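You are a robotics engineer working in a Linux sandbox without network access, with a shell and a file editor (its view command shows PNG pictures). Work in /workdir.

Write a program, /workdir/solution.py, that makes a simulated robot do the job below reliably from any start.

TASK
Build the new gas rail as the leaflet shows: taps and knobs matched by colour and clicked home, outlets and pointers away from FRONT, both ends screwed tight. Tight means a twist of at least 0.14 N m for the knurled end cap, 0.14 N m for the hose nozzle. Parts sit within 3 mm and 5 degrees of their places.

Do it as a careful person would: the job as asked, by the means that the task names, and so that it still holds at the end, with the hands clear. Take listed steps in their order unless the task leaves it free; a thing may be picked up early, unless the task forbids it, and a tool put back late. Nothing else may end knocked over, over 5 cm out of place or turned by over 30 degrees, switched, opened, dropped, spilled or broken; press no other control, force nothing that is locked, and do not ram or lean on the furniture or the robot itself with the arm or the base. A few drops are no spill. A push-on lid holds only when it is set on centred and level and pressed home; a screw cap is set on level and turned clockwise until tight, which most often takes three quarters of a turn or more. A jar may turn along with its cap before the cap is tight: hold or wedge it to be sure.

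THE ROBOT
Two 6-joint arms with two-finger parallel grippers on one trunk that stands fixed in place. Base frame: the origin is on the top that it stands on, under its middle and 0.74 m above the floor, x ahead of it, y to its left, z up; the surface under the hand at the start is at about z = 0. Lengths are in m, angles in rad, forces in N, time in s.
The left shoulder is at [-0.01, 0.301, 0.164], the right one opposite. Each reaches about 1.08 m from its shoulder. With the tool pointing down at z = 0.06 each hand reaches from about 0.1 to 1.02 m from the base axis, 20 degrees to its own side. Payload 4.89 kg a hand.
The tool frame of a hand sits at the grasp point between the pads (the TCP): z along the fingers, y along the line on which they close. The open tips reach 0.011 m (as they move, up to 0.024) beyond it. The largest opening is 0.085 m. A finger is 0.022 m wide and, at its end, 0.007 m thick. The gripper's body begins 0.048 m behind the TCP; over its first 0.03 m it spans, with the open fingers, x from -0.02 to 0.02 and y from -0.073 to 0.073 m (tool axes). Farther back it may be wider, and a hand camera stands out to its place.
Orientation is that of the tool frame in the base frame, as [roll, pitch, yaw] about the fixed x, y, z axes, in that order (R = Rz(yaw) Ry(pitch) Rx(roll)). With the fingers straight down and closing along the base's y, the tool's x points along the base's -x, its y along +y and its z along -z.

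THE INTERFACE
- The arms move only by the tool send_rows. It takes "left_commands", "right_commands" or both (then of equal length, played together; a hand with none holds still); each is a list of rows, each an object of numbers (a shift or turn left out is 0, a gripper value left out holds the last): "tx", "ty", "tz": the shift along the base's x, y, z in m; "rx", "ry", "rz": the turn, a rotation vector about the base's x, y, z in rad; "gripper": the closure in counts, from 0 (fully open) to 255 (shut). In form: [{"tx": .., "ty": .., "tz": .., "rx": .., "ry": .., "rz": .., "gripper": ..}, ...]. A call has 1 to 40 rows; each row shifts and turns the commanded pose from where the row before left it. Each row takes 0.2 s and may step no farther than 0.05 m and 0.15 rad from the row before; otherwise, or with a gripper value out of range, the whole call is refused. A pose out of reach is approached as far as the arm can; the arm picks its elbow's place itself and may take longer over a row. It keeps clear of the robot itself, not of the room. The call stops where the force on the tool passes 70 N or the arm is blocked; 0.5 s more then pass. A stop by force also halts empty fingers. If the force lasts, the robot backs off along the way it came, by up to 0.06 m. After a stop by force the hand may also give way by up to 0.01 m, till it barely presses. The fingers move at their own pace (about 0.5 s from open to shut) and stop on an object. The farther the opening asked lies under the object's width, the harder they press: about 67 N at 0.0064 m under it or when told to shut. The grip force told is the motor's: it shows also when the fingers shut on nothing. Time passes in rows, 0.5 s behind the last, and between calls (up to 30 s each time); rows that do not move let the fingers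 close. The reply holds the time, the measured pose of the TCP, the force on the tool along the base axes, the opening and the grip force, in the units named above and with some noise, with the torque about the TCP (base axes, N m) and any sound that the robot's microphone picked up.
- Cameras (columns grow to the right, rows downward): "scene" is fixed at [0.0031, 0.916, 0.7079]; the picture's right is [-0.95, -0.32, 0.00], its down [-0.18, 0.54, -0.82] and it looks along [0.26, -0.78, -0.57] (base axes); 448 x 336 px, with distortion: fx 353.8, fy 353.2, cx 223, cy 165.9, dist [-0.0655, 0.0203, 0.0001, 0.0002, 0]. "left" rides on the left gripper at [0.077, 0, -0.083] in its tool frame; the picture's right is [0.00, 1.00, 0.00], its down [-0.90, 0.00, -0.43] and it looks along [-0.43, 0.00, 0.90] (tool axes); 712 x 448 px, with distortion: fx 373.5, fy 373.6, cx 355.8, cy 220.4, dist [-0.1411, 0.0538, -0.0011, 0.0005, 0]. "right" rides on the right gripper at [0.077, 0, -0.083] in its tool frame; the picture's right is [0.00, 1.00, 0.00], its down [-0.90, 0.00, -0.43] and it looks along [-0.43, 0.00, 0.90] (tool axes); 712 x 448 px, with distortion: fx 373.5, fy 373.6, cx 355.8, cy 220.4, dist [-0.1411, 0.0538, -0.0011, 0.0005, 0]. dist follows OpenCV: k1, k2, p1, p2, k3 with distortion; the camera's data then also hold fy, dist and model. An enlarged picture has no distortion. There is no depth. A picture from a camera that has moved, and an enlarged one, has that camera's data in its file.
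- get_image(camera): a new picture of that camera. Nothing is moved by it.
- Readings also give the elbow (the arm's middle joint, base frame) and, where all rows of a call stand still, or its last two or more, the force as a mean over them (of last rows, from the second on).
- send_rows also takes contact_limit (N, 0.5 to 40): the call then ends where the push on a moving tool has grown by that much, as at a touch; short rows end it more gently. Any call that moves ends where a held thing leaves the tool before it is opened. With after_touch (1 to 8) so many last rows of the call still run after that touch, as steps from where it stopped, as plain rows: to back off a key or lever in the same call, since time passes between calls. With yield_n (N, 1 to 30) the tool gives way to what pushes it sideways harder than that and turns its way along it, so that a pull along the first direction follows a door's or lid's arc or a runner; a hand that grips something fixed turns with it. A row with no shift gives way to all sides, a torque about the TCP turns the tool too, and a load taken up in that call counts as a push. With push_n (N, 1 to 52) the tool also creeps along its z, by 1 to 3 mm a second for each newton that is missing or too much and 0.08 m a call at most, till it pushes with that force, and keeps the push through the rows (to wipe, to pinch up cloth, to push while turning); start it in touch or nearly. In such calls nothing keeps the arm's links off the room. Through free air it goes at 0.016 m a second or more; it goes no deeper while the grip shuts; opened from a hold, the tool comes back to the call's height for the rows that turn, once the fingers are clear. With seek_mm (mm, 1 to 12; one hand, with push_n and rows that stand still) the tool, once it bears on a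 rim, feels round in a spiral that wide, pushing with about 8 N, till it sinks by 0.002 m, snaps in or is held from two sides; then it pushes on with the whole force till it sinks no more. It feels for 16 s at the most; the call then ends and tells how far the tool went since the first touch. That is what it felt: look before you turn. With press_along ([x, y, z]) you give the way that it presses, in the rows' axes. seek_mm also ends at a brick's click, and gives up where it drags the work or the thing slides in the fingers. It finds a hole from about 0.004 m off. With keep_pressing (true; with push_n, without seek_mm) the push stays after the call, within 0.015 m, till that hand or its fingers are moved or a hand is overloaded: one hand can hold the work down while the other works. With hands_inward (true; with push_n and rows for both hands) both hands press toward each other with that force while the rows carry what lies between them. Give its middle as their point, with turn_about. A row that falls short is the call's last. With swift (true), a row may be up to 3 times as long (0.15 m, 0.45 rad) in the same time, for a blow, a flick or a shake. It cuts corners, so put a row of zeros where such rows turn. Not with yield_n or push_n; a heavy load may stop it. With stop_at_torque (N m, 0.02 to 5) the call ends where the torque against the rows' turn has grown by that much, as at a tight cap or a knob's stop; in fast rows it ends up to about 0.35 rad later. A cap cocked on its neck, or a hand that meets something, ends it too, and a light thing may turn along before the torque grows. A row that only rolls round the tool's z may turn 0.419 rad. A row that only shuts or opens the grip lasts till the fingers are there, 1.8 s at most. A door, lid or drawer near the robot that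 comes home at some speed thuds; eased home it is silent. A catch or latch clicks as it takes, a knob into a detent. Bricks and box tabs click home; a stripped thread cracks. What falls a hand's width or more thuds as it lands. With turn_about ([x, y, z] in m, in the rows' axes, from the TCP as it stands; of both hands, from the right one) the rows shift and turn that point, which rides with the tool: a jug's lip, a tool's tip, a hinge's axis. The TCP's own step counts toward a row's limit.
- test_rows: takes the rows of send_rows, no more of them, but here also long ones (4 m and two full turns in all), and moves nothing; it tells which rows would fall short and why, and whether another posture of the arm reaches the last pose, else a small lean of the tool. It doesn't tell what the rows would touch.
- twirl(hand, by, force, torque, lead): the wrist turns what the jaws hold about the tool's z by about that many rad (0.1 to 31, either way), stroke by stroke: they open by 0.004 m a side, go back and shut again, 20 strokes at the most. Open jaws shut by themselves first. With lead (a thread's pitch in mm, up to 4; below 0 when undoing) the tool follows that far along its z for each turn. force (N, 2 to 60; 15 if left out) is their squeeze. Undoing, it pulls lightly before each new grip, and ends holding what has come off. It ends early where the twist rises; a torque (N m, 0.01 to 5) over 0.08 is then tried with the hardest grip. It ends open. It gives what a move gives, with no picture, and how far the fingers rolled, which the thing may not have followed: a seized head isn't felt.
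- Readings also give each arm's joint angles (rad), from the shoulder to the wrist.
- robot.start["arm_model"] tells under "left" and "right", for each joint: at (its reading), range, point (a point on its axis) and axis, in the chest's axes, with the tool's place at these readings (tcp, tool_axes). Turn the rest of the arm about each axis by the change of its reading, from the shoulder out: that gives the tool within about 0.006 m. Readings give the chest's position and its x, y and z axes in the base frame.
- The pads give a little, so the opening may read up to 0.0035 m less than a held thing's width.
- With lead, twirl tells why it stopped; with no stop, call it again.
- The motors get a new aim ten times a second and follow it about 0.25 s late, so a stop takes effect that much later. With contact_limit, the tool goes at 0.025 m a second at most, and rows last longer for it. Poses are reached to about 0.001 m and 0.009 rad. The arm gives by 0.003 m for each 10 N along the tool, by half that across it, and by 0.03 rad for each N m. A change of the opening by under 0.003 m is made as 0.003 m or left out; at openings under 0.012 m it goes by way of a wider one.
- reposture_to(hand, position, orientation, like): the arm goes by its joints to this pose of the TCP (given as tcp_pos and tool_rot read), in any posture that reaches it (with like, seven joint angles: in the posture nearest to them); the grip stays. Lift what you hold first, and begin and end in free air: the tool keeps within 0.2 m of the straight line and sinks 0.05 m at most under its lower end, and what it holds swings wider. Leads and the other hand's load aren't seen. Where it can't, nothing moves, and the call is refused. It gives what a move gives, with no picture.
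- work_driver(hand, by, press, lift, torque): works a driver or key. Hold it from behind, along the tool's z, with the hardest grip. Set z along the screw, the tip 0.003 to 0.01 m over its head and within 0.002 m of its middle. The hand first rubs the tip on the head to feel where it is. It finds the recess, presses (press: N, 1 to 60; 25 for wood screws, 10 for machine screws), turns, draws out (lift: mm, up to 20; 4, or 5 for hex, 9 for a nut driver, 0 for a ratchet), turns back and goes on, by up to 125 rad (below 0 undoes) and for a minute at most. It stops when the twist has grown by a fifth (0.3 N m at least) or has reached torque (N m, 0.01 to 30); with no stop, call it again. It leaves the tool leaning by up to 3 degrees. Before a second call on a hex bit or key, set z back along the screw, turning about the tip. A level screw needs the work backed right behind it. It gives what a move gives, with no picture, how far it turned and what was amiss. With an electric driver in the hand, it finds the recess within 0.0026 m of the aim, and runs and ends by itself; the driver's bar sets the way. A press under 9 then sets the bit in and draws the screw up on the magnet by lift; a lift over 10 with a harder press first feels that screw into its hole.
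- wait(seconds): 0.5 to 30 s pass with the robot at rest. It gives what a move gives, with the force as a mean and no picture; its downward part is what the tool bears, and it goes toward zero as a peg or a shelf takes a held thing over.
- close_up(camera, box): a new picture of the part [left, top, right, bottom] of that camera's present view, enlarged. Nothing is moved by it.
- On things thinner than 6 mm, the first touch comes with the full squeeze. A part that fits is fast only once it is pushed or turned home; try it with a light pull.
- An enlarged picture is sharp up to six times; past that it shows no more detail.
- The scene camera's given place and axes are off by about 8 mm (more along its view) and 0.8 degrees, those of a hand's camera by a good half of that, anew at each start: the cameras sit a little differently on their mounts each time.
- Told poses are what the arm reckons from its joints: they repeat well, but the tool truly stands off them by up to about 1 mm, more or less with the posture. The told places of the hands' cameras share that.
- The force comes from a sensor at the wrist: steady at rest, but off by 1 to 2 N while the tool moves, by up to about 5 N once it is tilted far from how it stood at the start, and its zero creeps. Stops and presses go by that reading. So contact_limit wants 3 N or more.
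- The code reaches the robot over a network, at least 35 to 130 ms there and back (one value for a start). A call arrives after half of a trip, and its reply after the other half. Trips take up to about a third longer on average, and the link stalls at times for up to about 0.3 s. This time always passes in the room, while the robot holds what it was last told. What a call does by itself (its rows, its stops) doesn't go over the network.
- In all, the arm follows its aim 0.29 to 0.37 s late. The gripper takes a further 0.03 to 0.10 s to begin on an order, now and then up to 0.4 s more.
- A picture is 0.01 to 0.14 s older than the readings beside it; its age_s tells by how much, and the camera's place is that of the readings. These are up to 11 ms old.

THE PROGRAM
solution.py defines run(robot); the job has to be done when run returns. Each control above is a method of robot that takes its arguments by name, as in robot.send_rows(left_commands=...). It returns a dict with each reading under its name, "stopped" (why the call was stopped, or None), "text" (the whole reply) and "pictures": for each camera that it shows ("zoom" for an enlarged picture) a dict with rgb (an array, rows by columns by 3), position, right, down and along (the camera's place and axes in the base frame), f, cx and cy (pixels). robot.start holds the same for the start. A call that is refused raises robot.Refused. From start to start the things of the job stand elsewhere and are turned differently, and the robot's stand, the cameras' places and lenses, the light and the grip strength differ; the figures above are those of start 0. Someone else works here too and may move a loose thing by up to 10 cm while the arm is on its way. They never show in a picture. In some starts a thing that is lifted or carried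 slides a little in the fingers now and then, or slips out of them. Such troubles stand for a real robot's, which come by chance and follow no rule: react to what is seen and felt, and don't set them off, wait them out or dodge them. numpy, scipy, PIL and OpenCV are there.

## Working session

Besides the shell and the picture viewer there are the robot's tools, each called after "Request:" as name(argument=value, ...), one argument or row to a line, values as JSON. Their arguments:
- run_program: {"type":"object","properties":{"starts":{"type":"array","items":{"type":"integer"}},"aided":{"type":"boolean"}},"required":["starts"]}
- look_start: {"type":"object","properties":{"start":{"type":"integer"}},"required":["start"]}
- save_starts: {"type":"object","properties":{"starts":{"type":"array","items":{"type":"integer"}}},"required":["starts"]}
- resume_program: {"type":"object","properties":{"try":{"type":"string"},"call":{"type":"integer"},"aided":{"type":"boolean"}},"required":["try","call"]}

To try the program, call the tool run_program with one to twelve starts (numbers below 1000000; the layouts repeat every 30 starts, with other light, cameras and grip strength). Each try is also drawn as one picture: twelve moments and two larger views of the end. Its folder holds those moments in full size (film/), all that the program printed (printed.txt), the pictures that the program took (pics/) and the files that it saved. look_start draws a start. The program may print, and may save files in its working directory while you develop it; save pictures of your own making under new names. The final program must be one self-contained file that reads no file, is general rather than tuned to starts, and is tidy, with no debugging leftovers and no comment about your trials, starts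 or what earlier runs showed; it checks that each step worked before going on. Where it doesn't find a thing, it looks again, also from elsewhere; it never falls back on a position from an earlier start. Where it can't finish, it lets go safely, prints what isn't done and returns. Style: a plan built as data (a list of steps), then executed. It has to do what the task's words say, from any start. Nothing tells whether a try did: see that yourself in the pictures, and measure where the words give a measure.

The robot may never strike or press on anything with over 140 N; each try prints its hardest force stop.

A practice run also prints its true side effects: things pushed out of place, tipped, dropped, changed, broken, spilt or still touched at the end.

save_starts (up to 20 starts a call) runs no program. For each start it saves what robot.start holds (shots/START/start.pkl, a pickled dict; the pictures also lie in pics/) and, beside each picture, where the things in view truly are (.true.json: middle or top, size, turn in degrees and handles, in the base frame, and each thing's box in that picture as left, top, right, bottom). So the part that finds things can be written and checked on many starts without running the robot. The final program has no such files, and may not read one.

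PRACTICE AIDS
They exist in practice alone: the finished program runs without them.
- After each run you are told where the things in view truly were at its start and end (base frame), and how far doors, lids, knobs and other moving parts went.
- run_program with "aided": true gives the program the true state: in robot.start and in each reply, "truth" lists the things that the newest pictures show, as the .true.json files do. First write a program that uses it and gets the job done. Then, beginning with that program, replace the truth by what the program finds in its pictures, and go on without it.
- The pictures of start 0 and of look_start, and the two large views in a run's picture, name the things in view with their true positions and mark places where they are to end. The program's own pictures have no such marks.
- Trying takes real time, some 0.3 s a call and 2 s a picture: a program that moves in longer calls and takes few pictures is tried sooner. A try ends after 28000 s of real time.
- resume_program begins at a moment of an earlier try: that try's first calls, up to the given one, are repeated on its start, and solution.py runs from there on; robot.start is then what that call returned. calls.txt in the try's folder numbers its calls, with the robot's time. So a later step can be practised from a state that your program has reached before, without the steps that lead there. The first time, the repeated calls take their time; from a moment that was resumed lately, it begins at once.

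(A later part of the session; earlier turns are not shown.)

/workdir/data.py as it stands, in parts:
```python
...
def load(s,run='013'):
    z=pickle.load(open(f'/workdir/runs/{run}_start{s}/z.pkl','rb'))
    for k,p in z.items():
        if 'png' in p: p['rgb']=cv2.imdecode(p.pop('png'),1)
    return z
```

```bash
cd /workdir && cat src/p2_shapes.py src/p3_vision.py
```

```text
COLOURS = ('blue', 'green', 'white')
SOCKET_Y = dict(blue=75, green=0, white=-75)
STUD_Y = dict(nozzle=-140, cap=140)


def rail_shape():
    """The manifold on its plate; x points away from FRONT, z = 0 is the table."""
    solids = [block((-40, -165, 12), (40, 165, 24), 1.5), block((-12, -155, 46), (12, 155, 70), 2)]
    lines = []
    for size, y in enumerate(SOCKET_Y.values()):
        solids.append(lathe((12, 70), (12, 83), (11, 84), y=y))
        lines += [ring(6 + size, 84, y), ring(12, 72, y), ring(12, 81, y)]
    for y in STUD_Y.values():
        solids += [lathe((11, 70), (11, 74), y=y), lathe((6, 74), (6, 88.5), (5, 90), y=y)]
        lines += [ring(11, 74, y), ring(5, 90, y)]
    return Shape(solids, lines, [('blue', dots(rectangle(-34, 34, -110, 110, 24))),
                                 ('red', dots(rectangle(-34, -26, -152, -132, 24)))], pitch=2)


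def cap_shape():
    return Shape([lathe((11.8, 0), (12.8, 1.2), (12.8, 20.8), (11.8, 22))],
                 [ring(11.8, 22), ring(12.8, 20.8), ring(12.8, 16.7), ring(12.8, 1.2), ring(5.8, 0)],
                 [('steel', dots(ring(8, 22), ring(3, 22))), ('plain', dots(ring(5.5, 22), ring(2, 22))),
                  ('hollow', dots(ring(4.5, 0))), ('plain', dots(ring(8.8, 0))),
                  ('ribbed', dots(*(ring(12.8, z) for z in (4, 7, 10, 13))))])


def nozzle_shape():
    barb = [lathe((5.4, z), (4.2, z + 7)) for z in (21, 28, 35, 42)]
    return Shape([lathe((12.2, 0), (13.2, 1.2), (13.2, 20), (12.2, 21))] + barb,
                 [ring(13.7, 8), ring(13.7, 13), ring(5.8, 0)],
                 [('brass', dots(ring(13.3, 4), ring(9, 21))), ('red', dots(ring(13.7, 10.5))),
                  ('brass', dots(*(ring(4.9, z) for z in (25, 32, 39, 46))))])


def switch_shape():
    return Shape([lathe((13.8, 0), (14.6, .8), (14.6, 10.2), (13.8, 11))],
                 [ring(4.5, 11), ring(4.5, 0), ring(14.7, 5.5)],
                 [('red', dots(ring(10, 11), ring(10, 0), ring(14.7, 2.5), ring(14.7, 8.5)))])


def tap_shape(colour):
    size = COLOURS.index(colour)
    a = 12 + size / 2
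    outlet = [solid @ align(X, Z) + 9.5 * MM * Z
              for solid in (lathe((6, a), (6, a + 6)), lathe((4.5, a + 6), (4.5, a + 16)))]
    band = [rectangle(-a - .4, a + .4, -a - .4, a + .4, z) for z in (14, 15, 16, 17, 18)]
    return Shape([block((-a, -a, 0), (a, a, 24), 1.5), lathe((4, 24), (4, 48), (3.3, 49)),
                  lathe((5 + size, -12), (5 + size, 0))] + outlet,
                 [ring(3.3, 49), band[0], band[4]],
                 [('brass', dots(rectangle(-a, a, -a, a, 7), rectangle(-8, 8, -8, 8, 24), ring(4, 36))),
                  ('brass', dots(*(ring(4.5, a + z) for z in (8, 11, 14))) @ align(X, Z) + 9.5 * MM * Z),
                  (colour, dots(*band[1:4]))])


def knob_shape(colour):
    r = 16 + 2.5 * COLOURS.index(colour)
    return Shape([lathe((r, 0), (r, 11.5), (r - 3.5, 16)), block((2.5 - r, -5.5, 14), (r - 2.5, 5.5, 27), 2)],
                 [rectangle(0, r - 4, -2.6, 2.6, 27), ring(r, 11.5)],
                 [('black', dots(ring(r - 5, 16), ring(r - 2, 14), ring(r - 5, 0), rectangle(5 - r, -2, -1, 1, 27))),
                  (colour, dots(rectangle(2, r - 6, -.8, .8, 27)))])


RAIL = rail_shape()
BOARD = Shape([block((-155, -400, 0), (155, 400, 12)), block((-120, 225, 12), (100, 275, 28))], pitch=4)


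def hand_shape(opening):
    """The fingers, in the tool's frame, as far as they hide things from the hand's camera."""
    half, tip = opening / MM / 2, finger_reach(opening) / MM
    pad = block((-11.5, half, tip - 1), (11.5, half + 8, tip)), block((-12, half, tip - 39), (12, half + 16, tip - 36))
    link = block((-20, half + 2, tip - 40), (20, half + 24, tip - 36)), block((-20, 10, -65), (20, 73, -50))
    return Shape([np.vstack(piece) * [1, side, 1] for piece in (pad, link) for side in (1, -1)])


def finger_reach(opening):
    """How far the finger tips reach beyond the TCP."""
    return np.interp(opening, [0.035, 0.05, 0.07, 0.085], [0.024, 0.021, 0.0165, 0.011])


# ---------------------------------------------------------------- vision

WOOD = np.array([0.22, 0.35])    # log(R/G), log(G/B) of the work board in neutral light
HUE_WEIGHTS = np.float32([[.45, 1.2, .7], [.45, -1.2, .7], [.45, 0, -1.4]])    # hue counts more than shade

TESTS = dict(
    red=lambda a, b, l, e: ramp(a, .45, .75) * ramp(b, .75, .5),
    brass=lambda a, b, l, e: ramp(b, .42, .62) * ramp(a, .65, .45),
    blue=lambda a, b, l, e: ramp(b, .05, -.25),
    green=lambda a, b, l, e: ramp(a, 0, -.25) * ramp(b, -.05, .15),
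    white=lambda a, b, l, e: ramp(b, .5, .3) * ramp(b, -.25, -.1) * ramp(a, -.2, -.08) * ramp(l, -.7, -.4),
    steel=lambda a, b, l, e: ramp(a + b, .5, .35) * ramp(l, -.9, -.6),
    black=lambda a, b, l, e: ramp(l, -.3, -.6) * ramp(abs(a) + abs(b), .55, .35),
    plain=lambda a, b, l, e: ramp(e, .008, .004),
    hollow=lambda a, b, l, e: np.maximum(ramp(e, .005, .01), ramp(l, -.7, -1)))


class Camera:
    """What has been learnt about a hand's camera: the error of its mount and its colour cast."""

    def __init__(self):
        self.mount = np.zeros(6)
        self.tint = np.array([0, 0, 4.65])


class View:
    """A picture with its lens and place."""

    def __init__(self, picture, camera):
        self.camera, self.rgb = camera, picture['rgb']
        axes = np.c_[picture['right'], picture['down'], picture['along']]
        self.told = frame(picture['position'], Rotation.from_matrix(axes).as_matrix())
        self.focal = np.array([picture['f'], picture.get('fy', picture['f'])])
        self.centre = np.array([picture['cx'], picture['cy']])
        self.lens = np.array(picture.get('dist', np.zeros(5)), float)
        self.size = np.array(self.rgb.shape[1::-1])
        self.roots = cv2.GaussianBlur(np.sqrt(np.float32(self.rgb) / 255), (0, 0), 0.8)
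        self.smooth = self.roots @ HUE_WEIGHTS
        self.screens = []    # (shape, pose) of things that may stand in the way
        self.grains = {}
        self.open_ground = False    # whether bare ground is expected round a part

    @property
    def pose(self):
        return self.told @ frame(self.camera.mount[:3], turn(self.camera.mount[3:]))

    def pixels(self, points):
        seen = apply(inv(self.pose), points)
        x, y = np.moveaxis(seen[..., :2] / seen[..., 2:].clip(1e-3), -1, 0)
        k1, k2, p1, p2, _ = self.lens
        r2 = x * x + y * y
        gain = 1 + k1 * r2 + k2 * r2 * r2
        return np.stack([x * gain + 2 * p1 * x * y + p2 * (r2 + 2 * x * x),
                         y * gain + p1 * (r2 + 2 * y * y) + 2 * p2 * x * y], -1) * self.focal + self.centre

    def ground(self, pixels, z):
        """Where the rays through these pixels come to the height z."""
        flat = (np.reshape(pixels, (-1, 1, 2)) - self.centre) / self.focal
        flat = cv2.undistortPoints(flat, np.eye(3), self.lens).reshape(-1, 2)
        rays, eye = np.c_[flat, np.ones(len(flat))] @ self.pose[:3, :3].T, self.pose[:3, 3]
        return eye + rays * ((z - eye[2]) / rays[:, 2:].clip(None, -1e-3))

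    def scale(self, points):
        """Pixels per mm at these points."""
        return self.focal[0] * MM / apply(inv(self.pose), points)[..., 2].clip(1e-3)

    def inside(self, pixels):
        return ((pixels > 3) & (pixels < self.size - 4)).all(-1)

    def clear(self, points):
        seen = self.inside(self.pixels(points))
        for shape, pose in self.screens:
            seen &= ~shape.hides(apply(inv(pose), points), apply(inv(pose), self.pose[:3, 3]))
        return seen

    @cached_property
    def tones(self):
        logs = np.log(255 * self.roots ** 2 + 4)
        tones = logs[..., 0] - logs[..., 1], logs[..., 1] - logs[..., 2], logs.mean(2)
        slopes = [cv2.Sobel(cv2.GaussianBlur(self.roots.mean(2), (0, 0), 1), -1, *order) / 8 for order in ((1, 0), (0, 1))]
        busy = cv2.GaussianBlur(np.hypot(*slopes), (0, 0), 2)
        return [tone - np.float32(tint) for tone, tint in zip(tones, self.camera.tint)] + [busy]

    def colour(self, name):
        return np.float32(TESTS[name](*self.tones))

    def grain(self, blur, spread=0):
        """The direction of the edges at each pixel, as the cosine and sine of twice its angle."""
        key = max(0.5, round(2 * blur) / 2), max(0.7, round(spread))
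        if key not in self.grains:
            image = cv2.GaussianBlur(self.smooth, (0, 0), key[0])
            gx, gy = (cv2.Sobel(image, -1, *order) * (key[0] + 1) / 8 for order in ((1, 0), (0, 1)))
            xx, xy, yy = (cv2.GaussianBlur((a * b).sum(2), (0, 0), key[1]) for a, b in ((gx, gx), (gx, gy), (gy, gy)))
            self.grains[key] = np.dstack([xx - yy, 2 * xy]) / (xx + yy + 0.015 ** 2)[..., None]
        return self.grains[key]

    def normals(self, points, directions):
        return unit(self.pixels(points + 0.1 * MM * directions) - self.pixels(points))[:, ::-1] * [-1, 1]

    def outline(self, shape, pose):
        """The shape's visible edge points in its own frame, their pixels and the normals there."""
        points, directions = shape.outline(apply(inv(pose), self.pose[:3, 3]))
        keep = self.clear(apply(pose, points))
        points, directions = points[keep], directions[keep]
        placed = apply(pose, points)
        return points, self.pixels(placed), self.normals(placed, directions @ pose[:3, :3].T)

    def spots(self, shape, pose):
        """For each of the shape's kinds of surface, the places where it should show."""
        eye = apply(inv(pose), self.pose[:3, 3])
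        for name, points, outward in shape.spots:
            seen = ~shape.hides(points, eye) & self.clear(apply(pose, points))
            seen &= outward @ unit(eye) > (0.75 if name == 'ribbed' else 0.25)
            if seen.sum() > 1:
                yield name, apply(pose, points[seen])

    def halo(self, shape, pose):
        """Pixels just outside the shape's silhouette."""
        mask = np.zeros(self.rgb.shape[:2], np.uint8)
        margin = int(np.clip(4 * self.scale(apply(pose, shape.middle)), 8, 60))
        for solid in shape.solids:
            hull = cv2.convexHull(np.int32(self.pixels(apply(pose, solid)).clip(-2000, 2000)))
            cv2.polylines(cv2.fillConvexPoly(mask, hull, 1), [hull], True, 1, margin)
        borders = cv2.findContours(mask, cv2.RETR_EXTERNAL, cv2.CHAIN_APPROX_NONE)[0]
        return np.vstack(borders)[::margin // 2, 0]

    def edges(self, pixels, normals, reach):
        """How far along each normal the nearest strong edge lies, and how sure that is."""
        steps = np.linspace(-1, 1, 41) * reach[:, None]
        slope = 0
        for side, ahead in product((-2, 0, 2), (-0.7, 0.7)):
            at = (pixels + side * normals[:, ::-1] * [-1, 1])[:, None] + (steps + ahead)[..., None] * normals[:, None]
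            slope += np.sign(ahead) / 4.2 * cv2.remap(self.smooth, np.float32(at), None, cv2.INTER_CUBIC,
                                                      borderMode=cv2.BORDER_REPLICATE)
        slope = norm(slope, axis=2)
        before, here, after = slope[:, :-2], slope[:, 1:-1], slope[:, 2:]
        merit = (here >= before) * (here > after) * np.sqrt(here) * np.exp(-1.5 * np.linspace(-1, 1, 41)[1:-1] ** 2)
        best = np.arange(len(pixels)), merit.argmax(1)
        a, b, c = before[best], here[best], after[best]
        offset = steps[:, 1:-1][best] + ((a - c) / (2 * (a - 2 * b + c) - 1e-9)).clip(-.5, .5) * reach / 20
        return offset, (merit[best] > 0) * ramp(b, 0.006, 0.025)


def sample(image, pixels):
    columns, rows = np.moveaxis(np.rint(pixels).astype(int), -1, 0)
    return image[rows.clip(0, image.shape[0] - 1), columns.clip(0, image.shape[1] - 1)]


def agreement(view, shape, pose, blur, shifts=np.zeros((1, 2))):
    """How well edges and surfaces bear out the shape at this pose (0 to 1), for each shift of the picture."""
    def lined_up(grain, pixels, normals):
        wanted = np.c_[normals[:, 0] ** 2 - normals[:, 1] ** 2, 2 * normals.prod(1)]
        return (sample(grain, pixels + shifts[:, None]) * wanted).sum(2).clip(-0.3).mean(1)

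    _, pixels, normals = view.outline(shape, pose)
    if len(pixels) < 12:
        return np.zeros(len(shifts))
    scale = view.scale(apply(pose, shape.middle))
    result = lined_up(view.grain(blur * scale), pixels, normals).clip(0)
    for name, points in view.spots(shape, pose):
        pixels = view.pixels(points)
        if name == 'ribbed':
            share = lined_up(view.grain(0, scale), pixels, view.normals(points, pose[:3, 2]))
        else:
            share = TESTS[name](*(sample(tone, pixels + shifts[:, None]) for tone in view.tones)).mean(1)
        result *= 0.3 + 0.7 * ramp(share, 0.1, 0.6)
    if view.open_ground:
        around = [sample(tone, view.halo(shape, pose) + shifts[:, None]) for tone in view.tones]
        result *= (TESTS['plain'](*around) * (1 - TESTS[shape.spots[0][0]](*around) * (shape.spots[0][0] != 'steel'))).mean(1)
    return result


def score(view, shape, pose):
    return agreement(view, shape, pose, 0.2)[0]


def slide(view, shape, pose, reach, step=1.25):
    """Slides the shape across the picture, by up to reach mm, to where it agrees best."""
    middle = apply(pose, shape.middle)
    steps = np.arange(-reach, reach + 0.1, step) * view.scale(middle)
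    shifts = np.array(list(product(steps, steps)))
    merit = agreement(view, shape, pose, 0.45 * step, shifts)
    return merit.max(), shifted(pose, view.ground(view.pixels(middle) + shifts[merit.argmax()], middle[2])[0] - middle)


def nudged(pose, pivot, change, axes=np.eye(3)):
    """The pose shifted (mm) along and turned (degrees) about the axes, round the pivot."""
    return frame(pivot + axes @ change[:3] * MM, turn(axes @ change[3:] * DEG)) @ shifted(pose, -pivot)


def refine(views, shape, guess, slack, reaches=(2, 1.5, 1, 0.7, 0.5), axes=np.eye(3), start=None):
    """Draws the outline onto the pictures' edges; slack is how far the guess may be off (mm, degrees)."""
    pivot, stiffness = apply(guess, shape.middle), 1 / np.square(slack)
    pose = guess if start is None else start
    change = np.r_[(apply(pose, shape.middle) - pivot) @ axes / MM, turn_between(guess, pose) @ axes / DEG]
    for reach in reaches:
        matrix, vector = np.diag(stiffness), -change * stiffness
        trials = [nudged(guess, pivot, change + step, axes) for step in 0.01 * np.eye(6)]
        for view in views:
            points, pixels, normals = view.outline(shape, pose)
            if len(points) < 12:
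                continue
            scale = view.scale(apply(pose, points))
            offset, weight = view.edges(pixels, normals, np.maximum(reach * scale, 2))
            moved = view.pixels(np.array([apply(trial, points) for trial in trials]))
            slopes = ((moved - pixels) * normals).sum(2) / 0.01 / scale
            weight = weight / (1 + (offset / scale / (0.3 * reach)) ** 2) * 0.6 * shape.pitch / MM
            matrix += slopes * weight @ slopes.T
            vector += slopes * weight @ (offset / scale)
        change = change + np.linalg.solve(matrix, vector)
        pose = nudged(guess, pivot, change, axes)
    return pose


def polish(view, shape, guesses, slack, axes=np.eye(3), rounds=10):
    """Refines each guess, then shakes the best one out of false fits; returns its score and pose."""
    def attempt(guess, start):
        pose = refine([view], shape, guess, slack, axes=axes, start=start)
        return score(view, shape, pose), pose, guess

    chance = np.random.default_rng(0)
    best = max((attempt(guess, guess) for guess in guesses), key=itemgetter(0))
    for _ in range(rounds):
        shake = chance.normal(size=6) * np.minimum(slack, [1.2, 1.2, 1.2, 4, 4, 4])
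        best = max(best, attempt(best[2], nudged(best[1], apply(best[1], shape.middle), shake, axes)), key=itemgetter(0))
    return best[:2]


def blobs(view):
    """Small things that stand out from their surroundings: (pixel, shares of some colours), strongest first."""
    scale = view.scale(view.ground(view.centre, 0.02))[0]
    ground = cv2.medianBlur(np.uint8(255 * view.roots), int(35 * scale) * 2 + 1) / np.float32(255)
    contrast = norm(view.smooth - ground @ HUE_WEIGHTS, axis=2).clip(0, 0.15)
    soft = cv2.GaussianBlur(contrast, (0, 0), 10 * scale)
    xx, xy, yy = (cv2.Sobel(soft, -1, *order) / 4 for order in ((2, 0), (1, 1), (0, 2)))
    merit = -((xx + yy) / 2 + np.hypot((xx - yy) / 2, xy)) * (10 * scale) ** 2
    peaks = np.argwhere((merit == cv2.dilate(merit, np.ones((int(24 * scale),) * 2))) & (merit > 0.012))[:, ::-1]
    shares = {name: cv2.GaussianBlur(view.colour(name), (0, 0), 8 * scale) for name in ('red', 'black', 'brass')}
    return [(peak, {name: sample(share, peak) for name, share in shares.items()}, sample(merit, peak))
            for peak in sorted(peaks, key=lambda peak: -sample(merit, peak))]


def calibrate(views, rail):
    """Sets the camera's mount so that all views show the rail at one place; returns that and the misfit (mm)."""
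    camera, sightings = views[0].camera, []
    for view in views:
        pose = slide(view, RAIL, rail, 20, 2.5)[1]
        pose = refine([view], RAIL, pose, [10, 10, 8, 2, 2, 2], (5, 4, 3, 2, 2, 1.5, 1, 1))
        points, pixels, normals = view.outline(RAIL, pose)
        sightings.append((view, points, pixels, normals / view.scale(apply(pose, points))[:, None]))

    def placed(x):
        return nudged(rail, rail[:3, 3], np.r_[x[6:8], 0, 0, 0, x[8]])

    def misfit(x):
        camera.mount = x[:6] * np.repeat([MM, DEG], 3)
        return np.concatenate([((view.pixels(apply(placed(x), points)) - pixels) * normals).sum(1)
                               for view, points, pixels, normals in sightings] + [x[:6] / np.repeat([5, 0.6], 3)])

    best = least_squares(misfit, np.zeros(9)).x
    return placed(best), np.sqrt(np.mean(misfit(best) ** 2))
```

```bash
cd /workdir && cat dv.py data.py t_cal.py t_part.py t_blob.py devlib.py
```

```text
import os; os.environ['OMP_NUM_THREADS']='1'
from main import *
from data import load
from sheet import sheet
import pickle,time,json,sys
np.set_printoptions(precision=2,suppress=True,linewidth=170)
def draw(v,shape,pose,im=None,col=(255,0,255),spots=True):
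    if im is None: im=np.ascontiguousarray(v.rgb[...,::-1]).copy()
    for u in v.outline(shape,pose)[1]: cv2.circle(im,tuple((u*16).round().astype(int)),14,col,-1,cv2.LINE_AA,4)
    if spots:
        for n,us in v.spots(shape,pose):
            for u in v.pixels(us): cv2.circle(im,tuple((u*16).round().astype(int)),14,(255,255,0),-1,cv2.LINE_AA,4)
    return im
def crop(v,im,X,mm=45):
    c=v.pixels(X); h=int(mm*v.scale(X)); w=int(h*712/448)
    return cv2.getRectSubPix(im,(2*w,2*h),tuple(map(float,c)))
def truth(p,name): return [t for t in p['truth'] if name in t['name']]
STARTS=[2,7,13,19,22,24,25,26]
import pickle,cv2,numpy as np
def load(s,run='013'):
    z=pickle.load(open(f'/workdir/runs/{run}_start{s}/z.pkl','rb'))
    for k,p in z.items():
        if 'png' in p: p['rgb']=cv2.imdecode(p.pop('png'),1)
    return z
from dv import *
out={}
for s in STARTS:
    z=load(s); M=np.array(truth(z['left_first'],'manifold')[0]['centre']); M[2]=0
    for h in ['left','right']:
        t0=time.time(); cam=Camera(); pose=frame(M+[.003,-.004,0],turn(Z*.01))
        V=[View(z[f'{h}_{k}'],cam) for k in ['cal0','cal1','cal2','s0','first' if h=='left' else 's1']]
        pose,mis=calibrate(V,pose)
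        V2=[View(z[f'{h}_cal{k}_{j}'],cam) for k in range(3) for j in range(2)]
        print(s,h,(pose[:2,3]-M[:2])*1e3,round(turn_between(np.eye(4),pose)[2]/DEG,2),'mount',cam.mount[:3]*1e3,cam.mount[3:]/DEG,round(mis,2),np.array([score(v,RAIL,pose) for v in V+V2]),round(time.time()-t0,1))
        v=View(z[h+'_s0'],cam); P=np.array([[M[0]+x,M[1]+y,.012] for x in np.arange(-.14,.14,.01) for y in np.arange(-.39,.39,.01) if abs(x)>.06 or abs(y)>.19]); P=P[v.clear(P)]
        cam.tint=cam.tint+[np.median(sample(t,v.pixels(P))) for t in v.tones]-np.r_[WOOD,0]
        out[s,h]=(cam.mount,cam.tint,pose)
pickle.dump(out,open('cal.pkl','wb'))
from dv import *
cal=pickle.load(open('cal.pkl','rb'))
SH={'knurled':(cap_shape(),[Z,X,-Z],True,11),'nozzle':(nozzle_shape(),[X,Z],True,24.5),'switch':(switch_shape(),[Z,unit(X+Z),X],True,5.5),
 'medium gas':(tap_shape('green'),[Z],False,None),'small control':(knob_shape('blue'),[Z],False,13.5),'medium control':(knob_shape('green'),[Z],False,13.5),'large control':(knob_shape('white'),[Z],False,13.5)}
def recognise(view,shape,ups,rnd,point,floor):
    tries=[]
    for up in ups:
        for yaw in np.arange(0,360,360 if rnd and abs(up[2])==1 else 15):
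            R=turn(Z*yaw*DEG)@align(up,Z)
            z=floor+((shape.middle-shape.points)@R[2]).max()
            mid=view.ground(view.pixels(point),z)[0]
            tries.append(slide(view,shape,frame(mid-R@shape.middle,R),20))
    tries.sort(key=lambda t:-t[0])
    sc,p=polish(view,shape,[p for _,p in tries[:6]],[5,5,1.5,3,3,10])
    return sc,p,[t[0] for t in tries[:4]]
rng=np.random.default_rng(0); ims=[];names=[]
for n,(shape,ups,rnd,zc) in SH.items():
  if len(sys.argv)>1 and not any(a in n for a in sys.argv[1:]): continue
  for s in STARTS:
    z=load(s)
    for k in z:
        if n in k:
            h=k.split('_')[0]; cam=Camera(); cam.mount,cam.tint,rail=cal[s,h]; v=View(z[k],cam)
            T=min(truth(z[k],n) or [dict(centre=[0,0,0],yaw=0,tilt=0)],key=lambda t:norm(v.pixels(np.array(t['centre']))-v.size/2)); C=np.array(T['centre'])
            if not C.any(): continue
            t0=time.time(); sc,p,al=recognise(v,shape,ups,rnd,C+rng.normal(0,.003,3),.016 if 'gas' in n else .012 if abs(C[0]-rail[0,3])<.155 and abs(C[1]-rail[1,3])<.4 else 0)
            c=apply(p,np.array([0,0,zc*MM]) if zc else np.array([8,0,18.5])*MM)
            print(s,k[:26].ljust(26),round(sc,2),'err',(c-C)*1e3,'tilt',round(angle(p[:3,2],Z)/DEG,1),T['tilt'],'yaw',round(np.arctan2(p[1,0],p[0,0])/DEG-90,1) if not rnd else '',T['yaw'] if not rnd else '',np.array(al),round(time.time()-t0,1))
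            ims.append(crop(v,draw(v,shape,p),C,30)); names.append(f'{s} {k[5:12]}')
sheet(ims,'v/a.png',cols=6,w=320,names=names)
from dv import *
cal=pickle.load(open('cal.pkl','rb')); ims=[];names=[]; st={}
MOUNT=frame([.077,0,-.083],np.array([[0,1,0],[-.902,0,-.4317],[-.4317,0,.902]]).T)
for s in STARTS:
    z=load(s)
    for k in ['left_first','left_s0','right_s0','right_s1']:
        cam=Camera(); cam.mount,cam.tint,rail=cal[s,k.split('_')[0]]; v=View(z[k],cam)
        v.screens=[(hand_shape(.085),v.told@inv(MOUNT)),(RAIL,rail)]
        im=draw(v,BOARD,rail); draw(v,v.screens[0][0],v.screens[0][1],im) if 0 else 0
        v2=View(z[k],cam); draw(v2,*v.screens[0],im,(0,255,0)); seen=set()
        for u,sh,m in blobs(v):
            P=v.ground(u,.018); L=apply(inv(rail),P)[0]
            if not(v.clear(P)[0] and L[0]<.175 and -.41<L[1]<.465 and P[0,0]>.02): continue
            T=min(z[k]['truth'],key=lambda t:norm(v.pixels(np.array(t['centre']))-u)); d=norm(v.pixels(np.array(T['centre']))-u)
            n=T['name'].split()[-1] if d<22 else 'junk'; st.setdefault(n,[]).append([m*100,*sh.values(),min(d,99)]); seen.add(tuple(T['centre']) if d<22 else 0)
            cv2.circle(im,tuple(map(int,u)),16,(0,0,255) if n=='junk' else (0,255,255),2)
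        for T in z[k]['truth']:
            if T['name'].split()[-1] in('tap','knob','cap','nozzle','switch') and tuple(T['centre']) not in seen and v.clear(np.array([T['centre']]))[0]: print('missed',s,k,T['name'],v.pixels(np.array(T['centre'])))
        if s in(7,19,26): ims.append(im); names.append(f'{s} {k}')
for n,a in st.items(): a=np.array(a); print(n,len(a),a.min(0),np.median(a,0),a.max(0),np.sort(a[:,0])[[0,1,2,3,4]] if n!='junk' else [(t,(a[:,0]>t).sum()) for t in (1.5,2,2.5,3)])
sheet(ims,'v/a.png',cols=4,w=490,names=names)
import numpy as np, cv2, pickle
from scipy.spatial.transform import Rotation as Rot
np.set_printoptions(precision=4, suppress=True, linewidth=160)
def rx(a): return Rot.from_rotvec([a,0,0]).as_matrix()
def ry(a): return Rot.from_rotvec([0,a,0]).as_matrix()
def rz(a): return Rot.from_rotvec([0,0,a]).as_matrix()
DOWN=np.diag([-1.,1,-1])
D=np.radians
class Dev:
    def __init__(s,robot):
        s.r=robot; s.last=robot.start
    def pose(s,h):
        return np.array(s.last[h+'_tcp_pos']),Rot.from_euler('xyz',s.last[h+'_tool_rot']).as_matrix()
    def show(s,h,tag=''):
        l=s.last
        print(tag,'t',l['time'],'p',l[h+'_tcp_pos'],'r',np.degrees(l[h+'_tool_rot']).round(1),'F',l[h+'_ft_force'],'T',l[h+'_ft_torque'],'w',l[h+'_gripper_width'],'gf',l[h+'_finger_force'],'q',l[h+'_joint angles'],'STOP' if l['stopped'] else '',l['stopped'] or '')
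    def call(s,name,**k):
        s.last=getattr(s.r,name)(**k); return s.last
    def rows(s,h,rows,**k):
        return s.call('send_rows',**{h+'_commands':rows},**k)
    def move(s,h,p=None,R=None,g=None,step=0.04,turn=0.13,**k):
        p0,R0=s.pose(h)
        dp=np.zeros(3) if p is None else np.array(p)-p0
        dr=np.zeros(3) if R is None else Rot.from_matrix(R@R0.T).as_rotvec()
        n=int(max(1,np.ceil(np.linalg.norm(dp)/step),np.ceil(np.linalg.norm(dr)/turn)))
        row=dict(zip(['tx','ty','tz','rx','ry','rz'],map(float,np.r_[dp,dr]/n)))
        if g is not None: row['gripper']=g
        while n>0:
            s.rows(h,[row]*min(n,40),**k); n-=40
        return s.last
    def grip(s,h,g):
        return s.rows(h,[{'gripper':g}])
    def pic(s,c,name=None):
        r=s.r.get_image(camera=c); p=r['pictures'][c]
        if name: cv2.imwrite(name+'.png',p['rgb'][...,::-1])
        return p
    def zoom(s,c,box,name=None):
        r=s.r.close_up(camera=c,box=[int(b) for b in box]); p=r['pictures']['zoom']
        if name: cv2.imwrite(name+'.png',p['rgb'][...,::-1])
        return p
def project(p,X):
    X=np.atleast_2d(X)-p['position']
    z=X@p['along']; x=X@p['right']/z; y=X@p['down']/z
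    k=p.get('dist')
    if k is not None:
        r2=x*x+y*y; g=1+k[0]*r2+k[1]*r2*r2
        x,y=x*g+2*k[2]*x*y+k[3]*(r2+2*x*x),y*g+k[2]*(r2+2*y*y)+2*k[3]*x*y
    return np.c_[p['f']*x+p['cx'],p.get('fy',p['f'])*y+p['cy']]
CAM=np.array([0.077,0,-0.083]); CAL=np.array([-0.4317,0,0.902])
def zoom_at(d,h,X,size,name=None,p=None):
    p=p or d.pic(h)
    c=project(p,X)[0]; dist=(np.array(X)-p['position'])@p['along']
    hh=max(size/dist*p['f']/2,38); ww=hh*712/448
    x0=np.clip(c[0]-ww,0,711-2*ww); y0=np.clip(c[1]-hh,0,447-2*hh)
    return d.zoom(h,[x0,y0,x0+2*ww,y0+2*hh],name)
def things(d,name):
    t=d.last['truth']
    if isinstance(t,dict): t=t['things']
    return [x for x in t if name in x['name']]
def counts(w): return int(round(np.clip(255*(1-w/0.0852),0,255)))
def extra(d):
    std=('time','left_','right_','chest','left joints','right joints')
    print('   TEXT:',' | '.join(l for l in d.last['text'].split('\n') if not l.startswith(std))[:600], '| keys',[k for k in d.last if not k.startswith(std) and k not in('stopped','text','truth','pictures')])
def tr(d,name,cam='left'):
    r=d.r.get_image(camera=cam); t=r['truth']
    if isinstance(t,dict): t=t['things']
    print('   TRUTH',[(x['centre'],x['yaw'],x['tilt']) for x in t if name in x['name']])
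STD=set(['time','chest position','chest axes','stopped','text','truth','pictures']+[h+k for h in('left','right') for k in ['_tcp_pos','_tool_rot','_ft_force','_ft_torque','_gripper_width','_finger_force','_joint angles','_elbow'," joints allow a turn about the tool's z of"]])
def S(d,h,t):
    l=d.last; ex=[x for x in l['text'].split('\n') if x.split(":")[0] not in STD and "mean force" not in x]
    print(t,l[h+'_tcp_pos'],'F',l[h+'_ft_force'],'T',l[h+'_ft_torque'],'w',l[h+'_gripper_width'],l[h+'_finger_force'],' | '.join(ex)[:300])
```

View /workdir/start0/pics/000_scene.png

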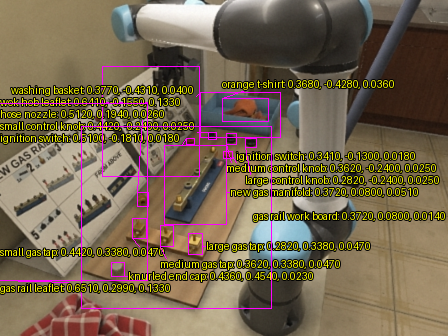

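```bash
cd /workdir && head -c 3000 layouts.txt; echo; wc layouts.txt; python -c "
import pickle
s=pickle.load(open('shots/0/start.pkl','rb'))
print([k for k in s])
print(s['arm_model'])
print({k:v for k,v in s['pictures']['left'].items() if k!='rgb'})
print(s['text'][:1500])
"; cat shots/0/pics/*scene*.true.json | head -c 2500
```

```text
== 0 [0.4746, 0.0229, 0.2972] [0.56, -0.3953, 0.3649] [-0.0001, -0.0, 0.164]
   ignition switch [0.51,-0.181,0.018] y-104.0 t0; ignition switch [0.341,-0.13,0.018] y61.0 t0; small tap [0.442,0.338,0.047] y0.0 t0; small knob [0.442,-0.24,0.025] y-70.0 t0; medium tap [0.362,0.338,0.047] y0.0 t0; medium knob [0.362,-0.24,0.025] y-125.0 t0; large tap [0.282,0.338,0.047] y0.0 t0; large knob [0.282,-0.24,0.025] y-80.0 t0; knurled end cap [0.436,0.454,0.023] y124.0 t0; hose nozzle [0.512,0.194,0.026] y-52.0 t90; new manifold [0.372,0.08,0.051] y-90.0 t0; rail work board [0.372,0.08,0.014] y-90.0 t0; wok hob leaflet [0.641,-0.155,0.133] y-90.0 t0; orange t-shirt [0.368,-0.428,0.036] yNone tNone; rail leaflet [0.651,0.299,0.133] y-91.0 t0; washing basket [0.377,-0.431,0.04] y0.0 t0
== 1 [0.3884, -0.015, 0.3589] [0.5041, -0.6055, 0.3069] [-0.0003, -0.0, 0.164]
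   ignition switch [0.397,-0.102,0.018] y-145.0 t0; ignition switch [0.196,-0.121,0.018] y-171.0 t0; ignition switch [0.114,-0.259,0.006] y111.0 t0; small tap [0.392,0.288,0.047] y0.0 t0; small knob [0.392,-0.29,0.025] y-70.0 t0; medium tap [0.312,0.288,0.047] y0.0 t0; medium knob [0.299,-0.307,0.025] y168.0 t0; large tap [0.232,0.288,0.047] y0.0 t0; large knob [0.232,-0.29,0.025] y-80.0 t0; knurled end cap [0.34,0.374,0.023] y139.0 t0; hose nozzle [0.399,0.173,0.026] y-32.0 t90; new manifold [0.322,0.03,0.051] y-90.0 t0; orange t-shirt [0.318,-0.478,0.036] yNone tNone; washing basket [0.327,-0.481,0.04] y0.0 t0; rail work board [0.322,0.03,0.014] y-90.0 t0; wok hob leaflet [0.591,-0.205,0.133] y-90.0 t0
== 2 [0.5293, 0.1869, 0.36] [0.475, -0.2977, 0.3198] [0.0003, 0.0001, 0.164]
   ignition switch [0.416,0.086,0.018] y-107.0 t0; ignition switch [0.247,-0.123,0.018] y86.0 t0; ignition switch [0.153,-0.123,0.014] y95.0 t90; small tap [0.392,0.338,0.047] y0.0 t0; small knob [0.396,-0.259,0.025] y-164.0 t0; medium tap [0.312,0.338,0.047] y0.0 t0; medium knob [0.295,-0.259,0.025] y135.0 t0; large tap [0.232,0.338,0.047] y0.0 t0; large knob [0.232,-0.24,0.025] y-80.0 t0; knurled end cap [0.424,0.257,0.023] y-84.0 t0; hose nozzle [0.266,0.424,0.026] y-33.0 t90; wok hob leaflet [0.591,-0.155,0.133] y-90.0 t0; rail leaflet [0.601,0.332,0.133] y-90.0 t0; orange t-shirt [0.318,-0.428,0.036] yNone tNone; washing basket [0.327,-0.431,0.04] y0.0 t0; new manifold [0.322,0.08,0.051] y-90.0 t0
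== 3 [0.5586, 0.0495, 0.323] [0.4985, -0.4077, 0.3716] [-0.0001, -0.0002, 0.1639]
   ignition switch [0.474,0.095,0.018] y-32.0 t0; ignition switch [0.348,-0.221,0.018] y-32.0 t0; ignition switch [0.227,-0.228,0.018] y-5.0 t0; small tap [0.442,0.288,0.047] y0.0 t0; small knob [0.442,-0.29,0.025] y-70.0 t0; medium tap [0.362,0.288,0.047] y0.0 t0; medium knob [0.359,-0.282,0.025] y48.0 t0; large tap [0.282,0.288,0.047] y0.0 t0; large knob [0.282,-0.29,0.025] y-80.0 t0; knurled end cap [0.402,0.326,0.023] y-91.0 t0; hose nozzle [0.441,0.033,0.026] y95.0 t90; rail leaflet [0.641,0.265,0.133] y-90.0 t0; new manifold [0.372,0.03,0.0
   60  2798 23568 layouts.txt
['stopped', 'text', 'time', 'left_tcp_pos', 'left_tool_rot', 'left_ft_force', 'left_ft_torque', 'left_gripper_width', 'left_finger_force', 'left_joint angles', 'left_elbow', 'right_tcp_pos', 'right_tool_rot', 'right_ft_force', 'right_ft_torque', 'right_gripper_width', 'right_finger_force', 'right_joint angles', 'right_elbow', 'chest position', 'chest axes', 'pictures', 'arm_model']
{'left': {'at': [0.52866, 0.16197, 0.0, 1.52297, 1.68651, 1.57097, 0.52918], 'range': [[-2.96706, 2.96706], [-1.65806, 1.95477], [0.0, 0.0], [0.03491, 2.86234], [-1.15192, 4.76475], [-2.96706, 2.96706], [-3.05433, 3.05433]], 'point': [[0.06, 0.42, 0.0], [-0.0096, 0.3008, 0.0], [-0.0096, 0.3008, 0.0], [0.1156, 0.3794, 0.4195], [0.4519, 0.183, 0.3749], [0.3879, 0.0733, 0.3749], [0.4744, 0.0228, 0.2751]], 'axis': [[0.0, 0.0, -1.0], [0.5043, 0.8635, 0.0], [0.0, 0.0, 0.0], [0.5043, 0.8635, 0.0], [-0.5043, -0.8635, 0.0], [0.8635, -0.5043, 0.0018], [-0.0016, 0.0008, 1.0]], 'slides': [False, False, False, False, False, False, False], 'tcp': [0.4746, 0.0227, 0.133], 'tool_axes': [[-1.0, -0.0006, -0.0016], [-0.0006, 1.0, -0.0008], [0.0016, -0.0008, -1.0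]]}, 'right': {'at': [-0.22096, -0.02286, 0.0, 1.54723, 1.52629, 1.57272, -0.22183], 'range': [[-2.96706, 2.96706], [-1.65806, 1.95477], [0.0, 0.0], [0.03491, 2.86234], [-1.15192, 4.76475], [-2.96706, 2.96706], [-3.05433, 3.05433]], 'point': [[0.06, -0.42, 0.0], [0.0902, -0.2854, 0.0], [0.0902, -0.2854, 0.0], [0.0521, -0.411, 0.4249], [0.4341, -0.4969, 0.4431], [0.462, -0.373, 0.4431], [0.5597, -0.3951, 0.3432]], 'axis': [[0.0, 0.0, 1.0], [0.2192, 0.9757, 0.0], [0.0, 0.0, 0.0], [0.2192, 0.9757, 0.0], [-0.2192, -0.9757, 0.0], [-0.9757, 0.2192, -0.0018], [0.0013, -0.0023, -1.0]], 'slides': [False, False, False, False, False, False, False], 'tcp': [0.5599, -0.3954, 0.2012], 'tool_axes': [[-1.0, -0.0008, -0.0013], [-0.0008, 1.0, -0.0023], [0.0013, -0.0023, -1.0]]}}
{'position': array([0.3973, 0.0235, 0.3794]), 'right': array([ 7.0e-04,  1.0e+00, -1.4e-03]), 'down': array([ 9.020e-01, -1.000e-04,  4.317e-01]), 'along': array([ 0.4317, -0.0016, -0.902 ]), 'f': 373.5, 'cx': 355.8, 'cy': 220.4, 'fy': 373.6, 'dist': array([-0.1411,  0.0538, -0.0011,  0.0005,  0.    ]), 'model': 'radial', 'age_s': 0.121}
time: 0.0
left_tcp_pos: [0.4746, 0.0229, 0.2972]
left_tool_rot: [-3.141, 0.002, -3.14]
left_ft_force: [0.0, 0.0, 0.0]
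left_ft_torque: [0.0, 0.0, 0.0]
left_gripper_width: 0.0852
left_finger_force: 0.0
left_joint angles: [0.529, 0.162, 0.0, 1.524, 1.686, 1.571, 0.529]
left_elbow: [0.1149, 0.379, 0.5829]
right_tcp_pos: [0.56, -0.3953, 0.3649]
right_tool_rot: [-3.14, 0.002, -3.14]
right_ft_force: [0.0, 0.0, 0.0]
right_ft_torque: [0.0, 0.0, 0.0]
right_gripper_width: 0.0852
right_finger_force: 0.1
right_joint angles: [-0.222, -0.023, 0.0, 1.548, 1.525, 1.573, -0.222]
right_elbow: [0.0519, -0.411, 0.5889]
chest position: [-0.0001, -0.0, 0.164]
chest axes: [[1.0, 0.0004, 0.0], [-0.0004, 1.0, 0.0], [0.0, 0.0, 1.0]]
{"time_s": 0.0, "things": [{"name": "ignition switch", "centre": [0.51, -0.181, 0.018], "size": [0.03, 0.029, 0.011], "yaw": -104.0, "tilt": 0, "foot_top_z": [0.012, 0.023], "box": [186, 138, 194, 144]}, {"name": "ignition switch", "centre": [0.341, -0.13, 0.018], "size": [0.03, 0.029, 0.011], "yaw": 61.0, "tilt": 0, "foot_top_z": [0.012, 0.023], "box": [223, 151, 232, 158]}, {"name": "small gas tap", "centre": [0.442, 0.338, 0.047], "size": [0.025, 0.041, 0.061], "yaw": 0.0, "tilt": 0, "foot_top_z": [0.016, 0.077], "box": [132, 218, 146, 238]}, {"name": "small control knob", "centre": [0.442, -0.24, 0.025], "size": [0.032, 0.032, 0.027], "yaw": -70.0, "tilt": 0, "foot_top_z": [0.012, 0.039], "box": [208, 132, 216, 139]}, {"name": "medium gas tap", "centre": [0.362, 0.338, 0.047], "size": [0.026, 0.042, 0.061], "yaw": 0.0, "tilt": 0, "foot_top_z": [0.016, 0.077], "box": [160, 225, 173, 246]}, {"name": "medium control knob", "centre": [0.362, -0.24, 0.025], "size": [0.037, 0.037, 0.027], "yaw": -125.0, "tilt": 0, "foot_top_z": [0.012, 0.039], "box": [226, 133, 236, 144]}, {"name": "large gas tap", "centre": [0.282, 0.338, 0.047], "size": [0.027, 0.043, 0.061], "yaw": 0.0, "tilt": 0, "foot_top_z":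 [0.016, 0.077], "box": [188, 233, 202, 254]}, {"name": "large control knob", "centre": [0.282, -0.24, 0.025], "size": [0.042, 0.042, 0.027], "yaw": -80.0, "tilt": 0, "foot_top_z": [0.012, 0.039], "box": [245, 138, 256, 147]}, {"name": "knurled end cap", "centre": [0.436, 0.454, 0.023], "size": [0.026, 0.026, 0.022], "yaw": 124.0, "tilt": 0, "foot_top_z": [0.012, 0.034], "box": [111, 262, 124, 276]}, {"name": "hose nozzle", "centre": [0.512, 0.194, 0.026], "size": [0.027, 0.027, 0.049], "yaw": -52.0, "tilt": 90, "foot_top_z": [0.012, 0.039], "box": [137, 192, 148, 206]}, {"name": "new gas manifold", "centre": [0.372, 0.08, 0.051], "size": [0.33, 0.08, 0.078], "yaw": -90.0, "tilt": 0, "foot_top_z": [0.012, 0.09], "box": [164, 145, 226, 224]}, {"name": "gas rail work board", "centre": [0.372, 0.08, 0.014], "size": [0.8, 0.31, 0.028], "yaw": -90.0, "tilt": 0, "foot_top_z": [0.0, 0.028], "box": [81, 126, 271, 308]}, {"name": "wok hob leaflet", "centre": [0.641, -0.155, 0.133], "size": [0.42, 0.193, 0.265], "yaw": -90.0, "tilt": 0, "foot_top_z": [0.0, 0.265], "box": [102, 66, 199, 176]}, {"name": "orange t-shirt", "centre": [0.368, -0.428, 0.036], "corners": [[0.268, -0.499, 0.008], [0.318, -0.529, 0.008], [0.486, -0.38, 0.012], [0.413, -0.329, 0.006]], "top_z": 0.115, "
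```

```bash
cd /workdir && ls runs/ | tr '\n' ' '; ls runs/013_start26 runs/013_start26/film; cat solution.py; cat sheet.py; ls runs/013_start26/pics | head -50 | tr '\n' ' '
```

```text
002_start1 004_start0 005_start0 006_start0 007_start0 008_start0 009_start0 010_start0 010_start1 010_start3 011_start0 012_start0 012_start5 012_start6 013_start13 013_start19 013_start2 013_start22 013_start24 013_start25 013_start26 013_start7 runs/013_start26:
calls.txt
film
film.png
pics
printed.txt
solution.py
z.pkl

runs/013_start26/film:
00_0s.png
01_5s.png
02_11s.png
03_23s.png
04_29s.png
05_34s.png
06_41s.png
07_47s.png
08_52s.png
09_63s.png
10_69s.png
11_73s.png
import sys,time; sys.path.insert(0,'/workdir')
from devlib import *
LOOK=ry(D(25.6))@DOWN
def run(robot):
    d=Dev(robot); out={}; known=[]
    def note(r):
        t=r['truth']; t=t['things'] if isinstance(t,dict) else t
        for x in t:
            old=[k for k in known if k['name']==x['name'] and (np.linalg.norm(np.array(k['centre'])-x['centre'])<0.02)]
            for o in old: known.remove(o)
            known.append(x)
        return t
    def keep(n,r,c):
        p=dict(r['pictures'][c]); p['png']=cv2.imencode('.png',p.pop('rgb'))[1]; p['truth']=note(r); out[n]=p; return p
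    def pic(h,n): return keep(h+'_'+n,robot.get_image(camera=h),h)
    def zoom(h,n,P,X,size):
        c=project(P,X)[0]; dist=(np.array(X)-P['position'])@P['along']; hh=min(max(size/dist*P['f']/2,38),223); ww=hh*712/448
        x0=np.clip(c[0]-ww,0,712-2*ww); y0=np.clip(c[1]-hh,0,448-2*hh)
        keep(h+'_'+n,robot.close_up(camera=h,box=[int(x0),int(y0),int(x0+2*ww),int(y0+2*hh)]),'zoom')
    def go(h,p,R): 
        d.move(h,p,R); d.rows(h,[{}])
        if np.linalg.norm(d.pose(h)[0]-p)>0.004: print('short',h,p,d.pose(h)[0])
    def camto(h,c): go(h,np.array(c)-LOOK@CAM,LOOK)
    def calib(h):
        for k,yaw in enumerate([0,70,-70]):
            R=rz(D(yaw))@DOWN; go(h,M+[0,0,0.22]+0.01*R[:,0],R); P=pic(h,f'cal{k}')
            for j,y in enumerate([-0.08,0.08]): zoom(h,f'cal{k}_{j}',P,M+[0,y,0.07],0.13)
    def hover(h,names):
        for i,x in enumerate([k for k in list(known) if any(n in k['name'] for n in names)]):
            X=np.array(x['centre']); R=DOWN if X[0]>0.17 else rz(D(100))@DOWN
            go(h,[X[0],X[1],0.17],R); P=pic(h,f'hov{i}'); zoom(h,f'hov{i}_{x["name"]}',P,X,0.085)
    d.move('right',[0.42,-0.45,0.34],DOWN)
    camto('left',[0.42,0.05,0.42]); pic('left','first')
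    M=np.array([k for k in known if 'manifold' in k['name']][0]['centre']); M[2]=0
    calib('left')
    camto('left',M+[0.10,0.30,0.42]); P=pic('left','s0')
    for i,x in enumerate([k for k in list(known) if any(n in k['name'] for n in ['cap','nozzle'])]): zoom('left',f'far{i}_{x["name"]}',P,x['centre'],0.1)
    hover('left',['cap','nozzle','medium gas'])
    go('left',[0.42,0.5,0.34],DOWN)
    calib('right')
    camto('right',M+[0.10,-0.15,0.42]); pic('right','s0')
    camto('right',[0.26,-0.15,0.42]); pic('right','s1')
    hover('right',['switch','knob'])
    pickle.dump(out,open('z.pkl','wb'))
import sys,pickle,cv2,numpy as np
def sheet(ims,out,cols=3,w=600,names=None):
    t=[]
    for i,im in enumerate(ims):
        im=cv2.resize(im,(w,int(w*448/712)),interpolation=cv2.INTER_AREA)
        if names: cv2.putText(im,str(names[i]),(5,20),0,0.6,(0,255,255),2)
        t.append(im)
    while len(t)%cols: t.append(t[0]*0)
    cv2.imwrite(out,np.vstack([np.hstack(t[i:i+cols]) for i in range(0,len(t),cols)]))
if __name__=='__main__':
    z=pickle.load(open(sys.argv[1],'rb'))
    ks=sys.argv[3:] or list(z)
    sheet([np.ascontiguousarray(z[k]['rgb'][::-1,::-1,::-1]) for k in ks],sys.argv[2],names=ks)
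000_left.json 000_left.png 000_right.json 000_right.png 000_scene.json 000_scene.png 004_left.json 004_left.png 008_left.json 008_left.png 009_zoom.json 009_zoom.png 010_zoom.json 010_zoom.png 013_left.json 013_left.png 015_zoom.json 015_zoom.png 016_zoom.json 016_zoom.png 020_left.json 020_left.png 021_zoom.json 021_zoom.png 022_zoom.json 022_zoom.png 025_left.json 025_left.png 026_zoom.json 026_zoom.png 027_zoom.json 027_zoom.png 031_left.json 031_left.png 032_zoom.json 032_zoom.png 035_left.json 035_left.png 036_zoom.json 036_zoom.png 040_left.json 040_left.png 041_zoom.json 041_zoom.png 047_right.json 047_right.png 048_zoom.json 048_zoom.png 049_zoom.json 049_zoom.png 
```

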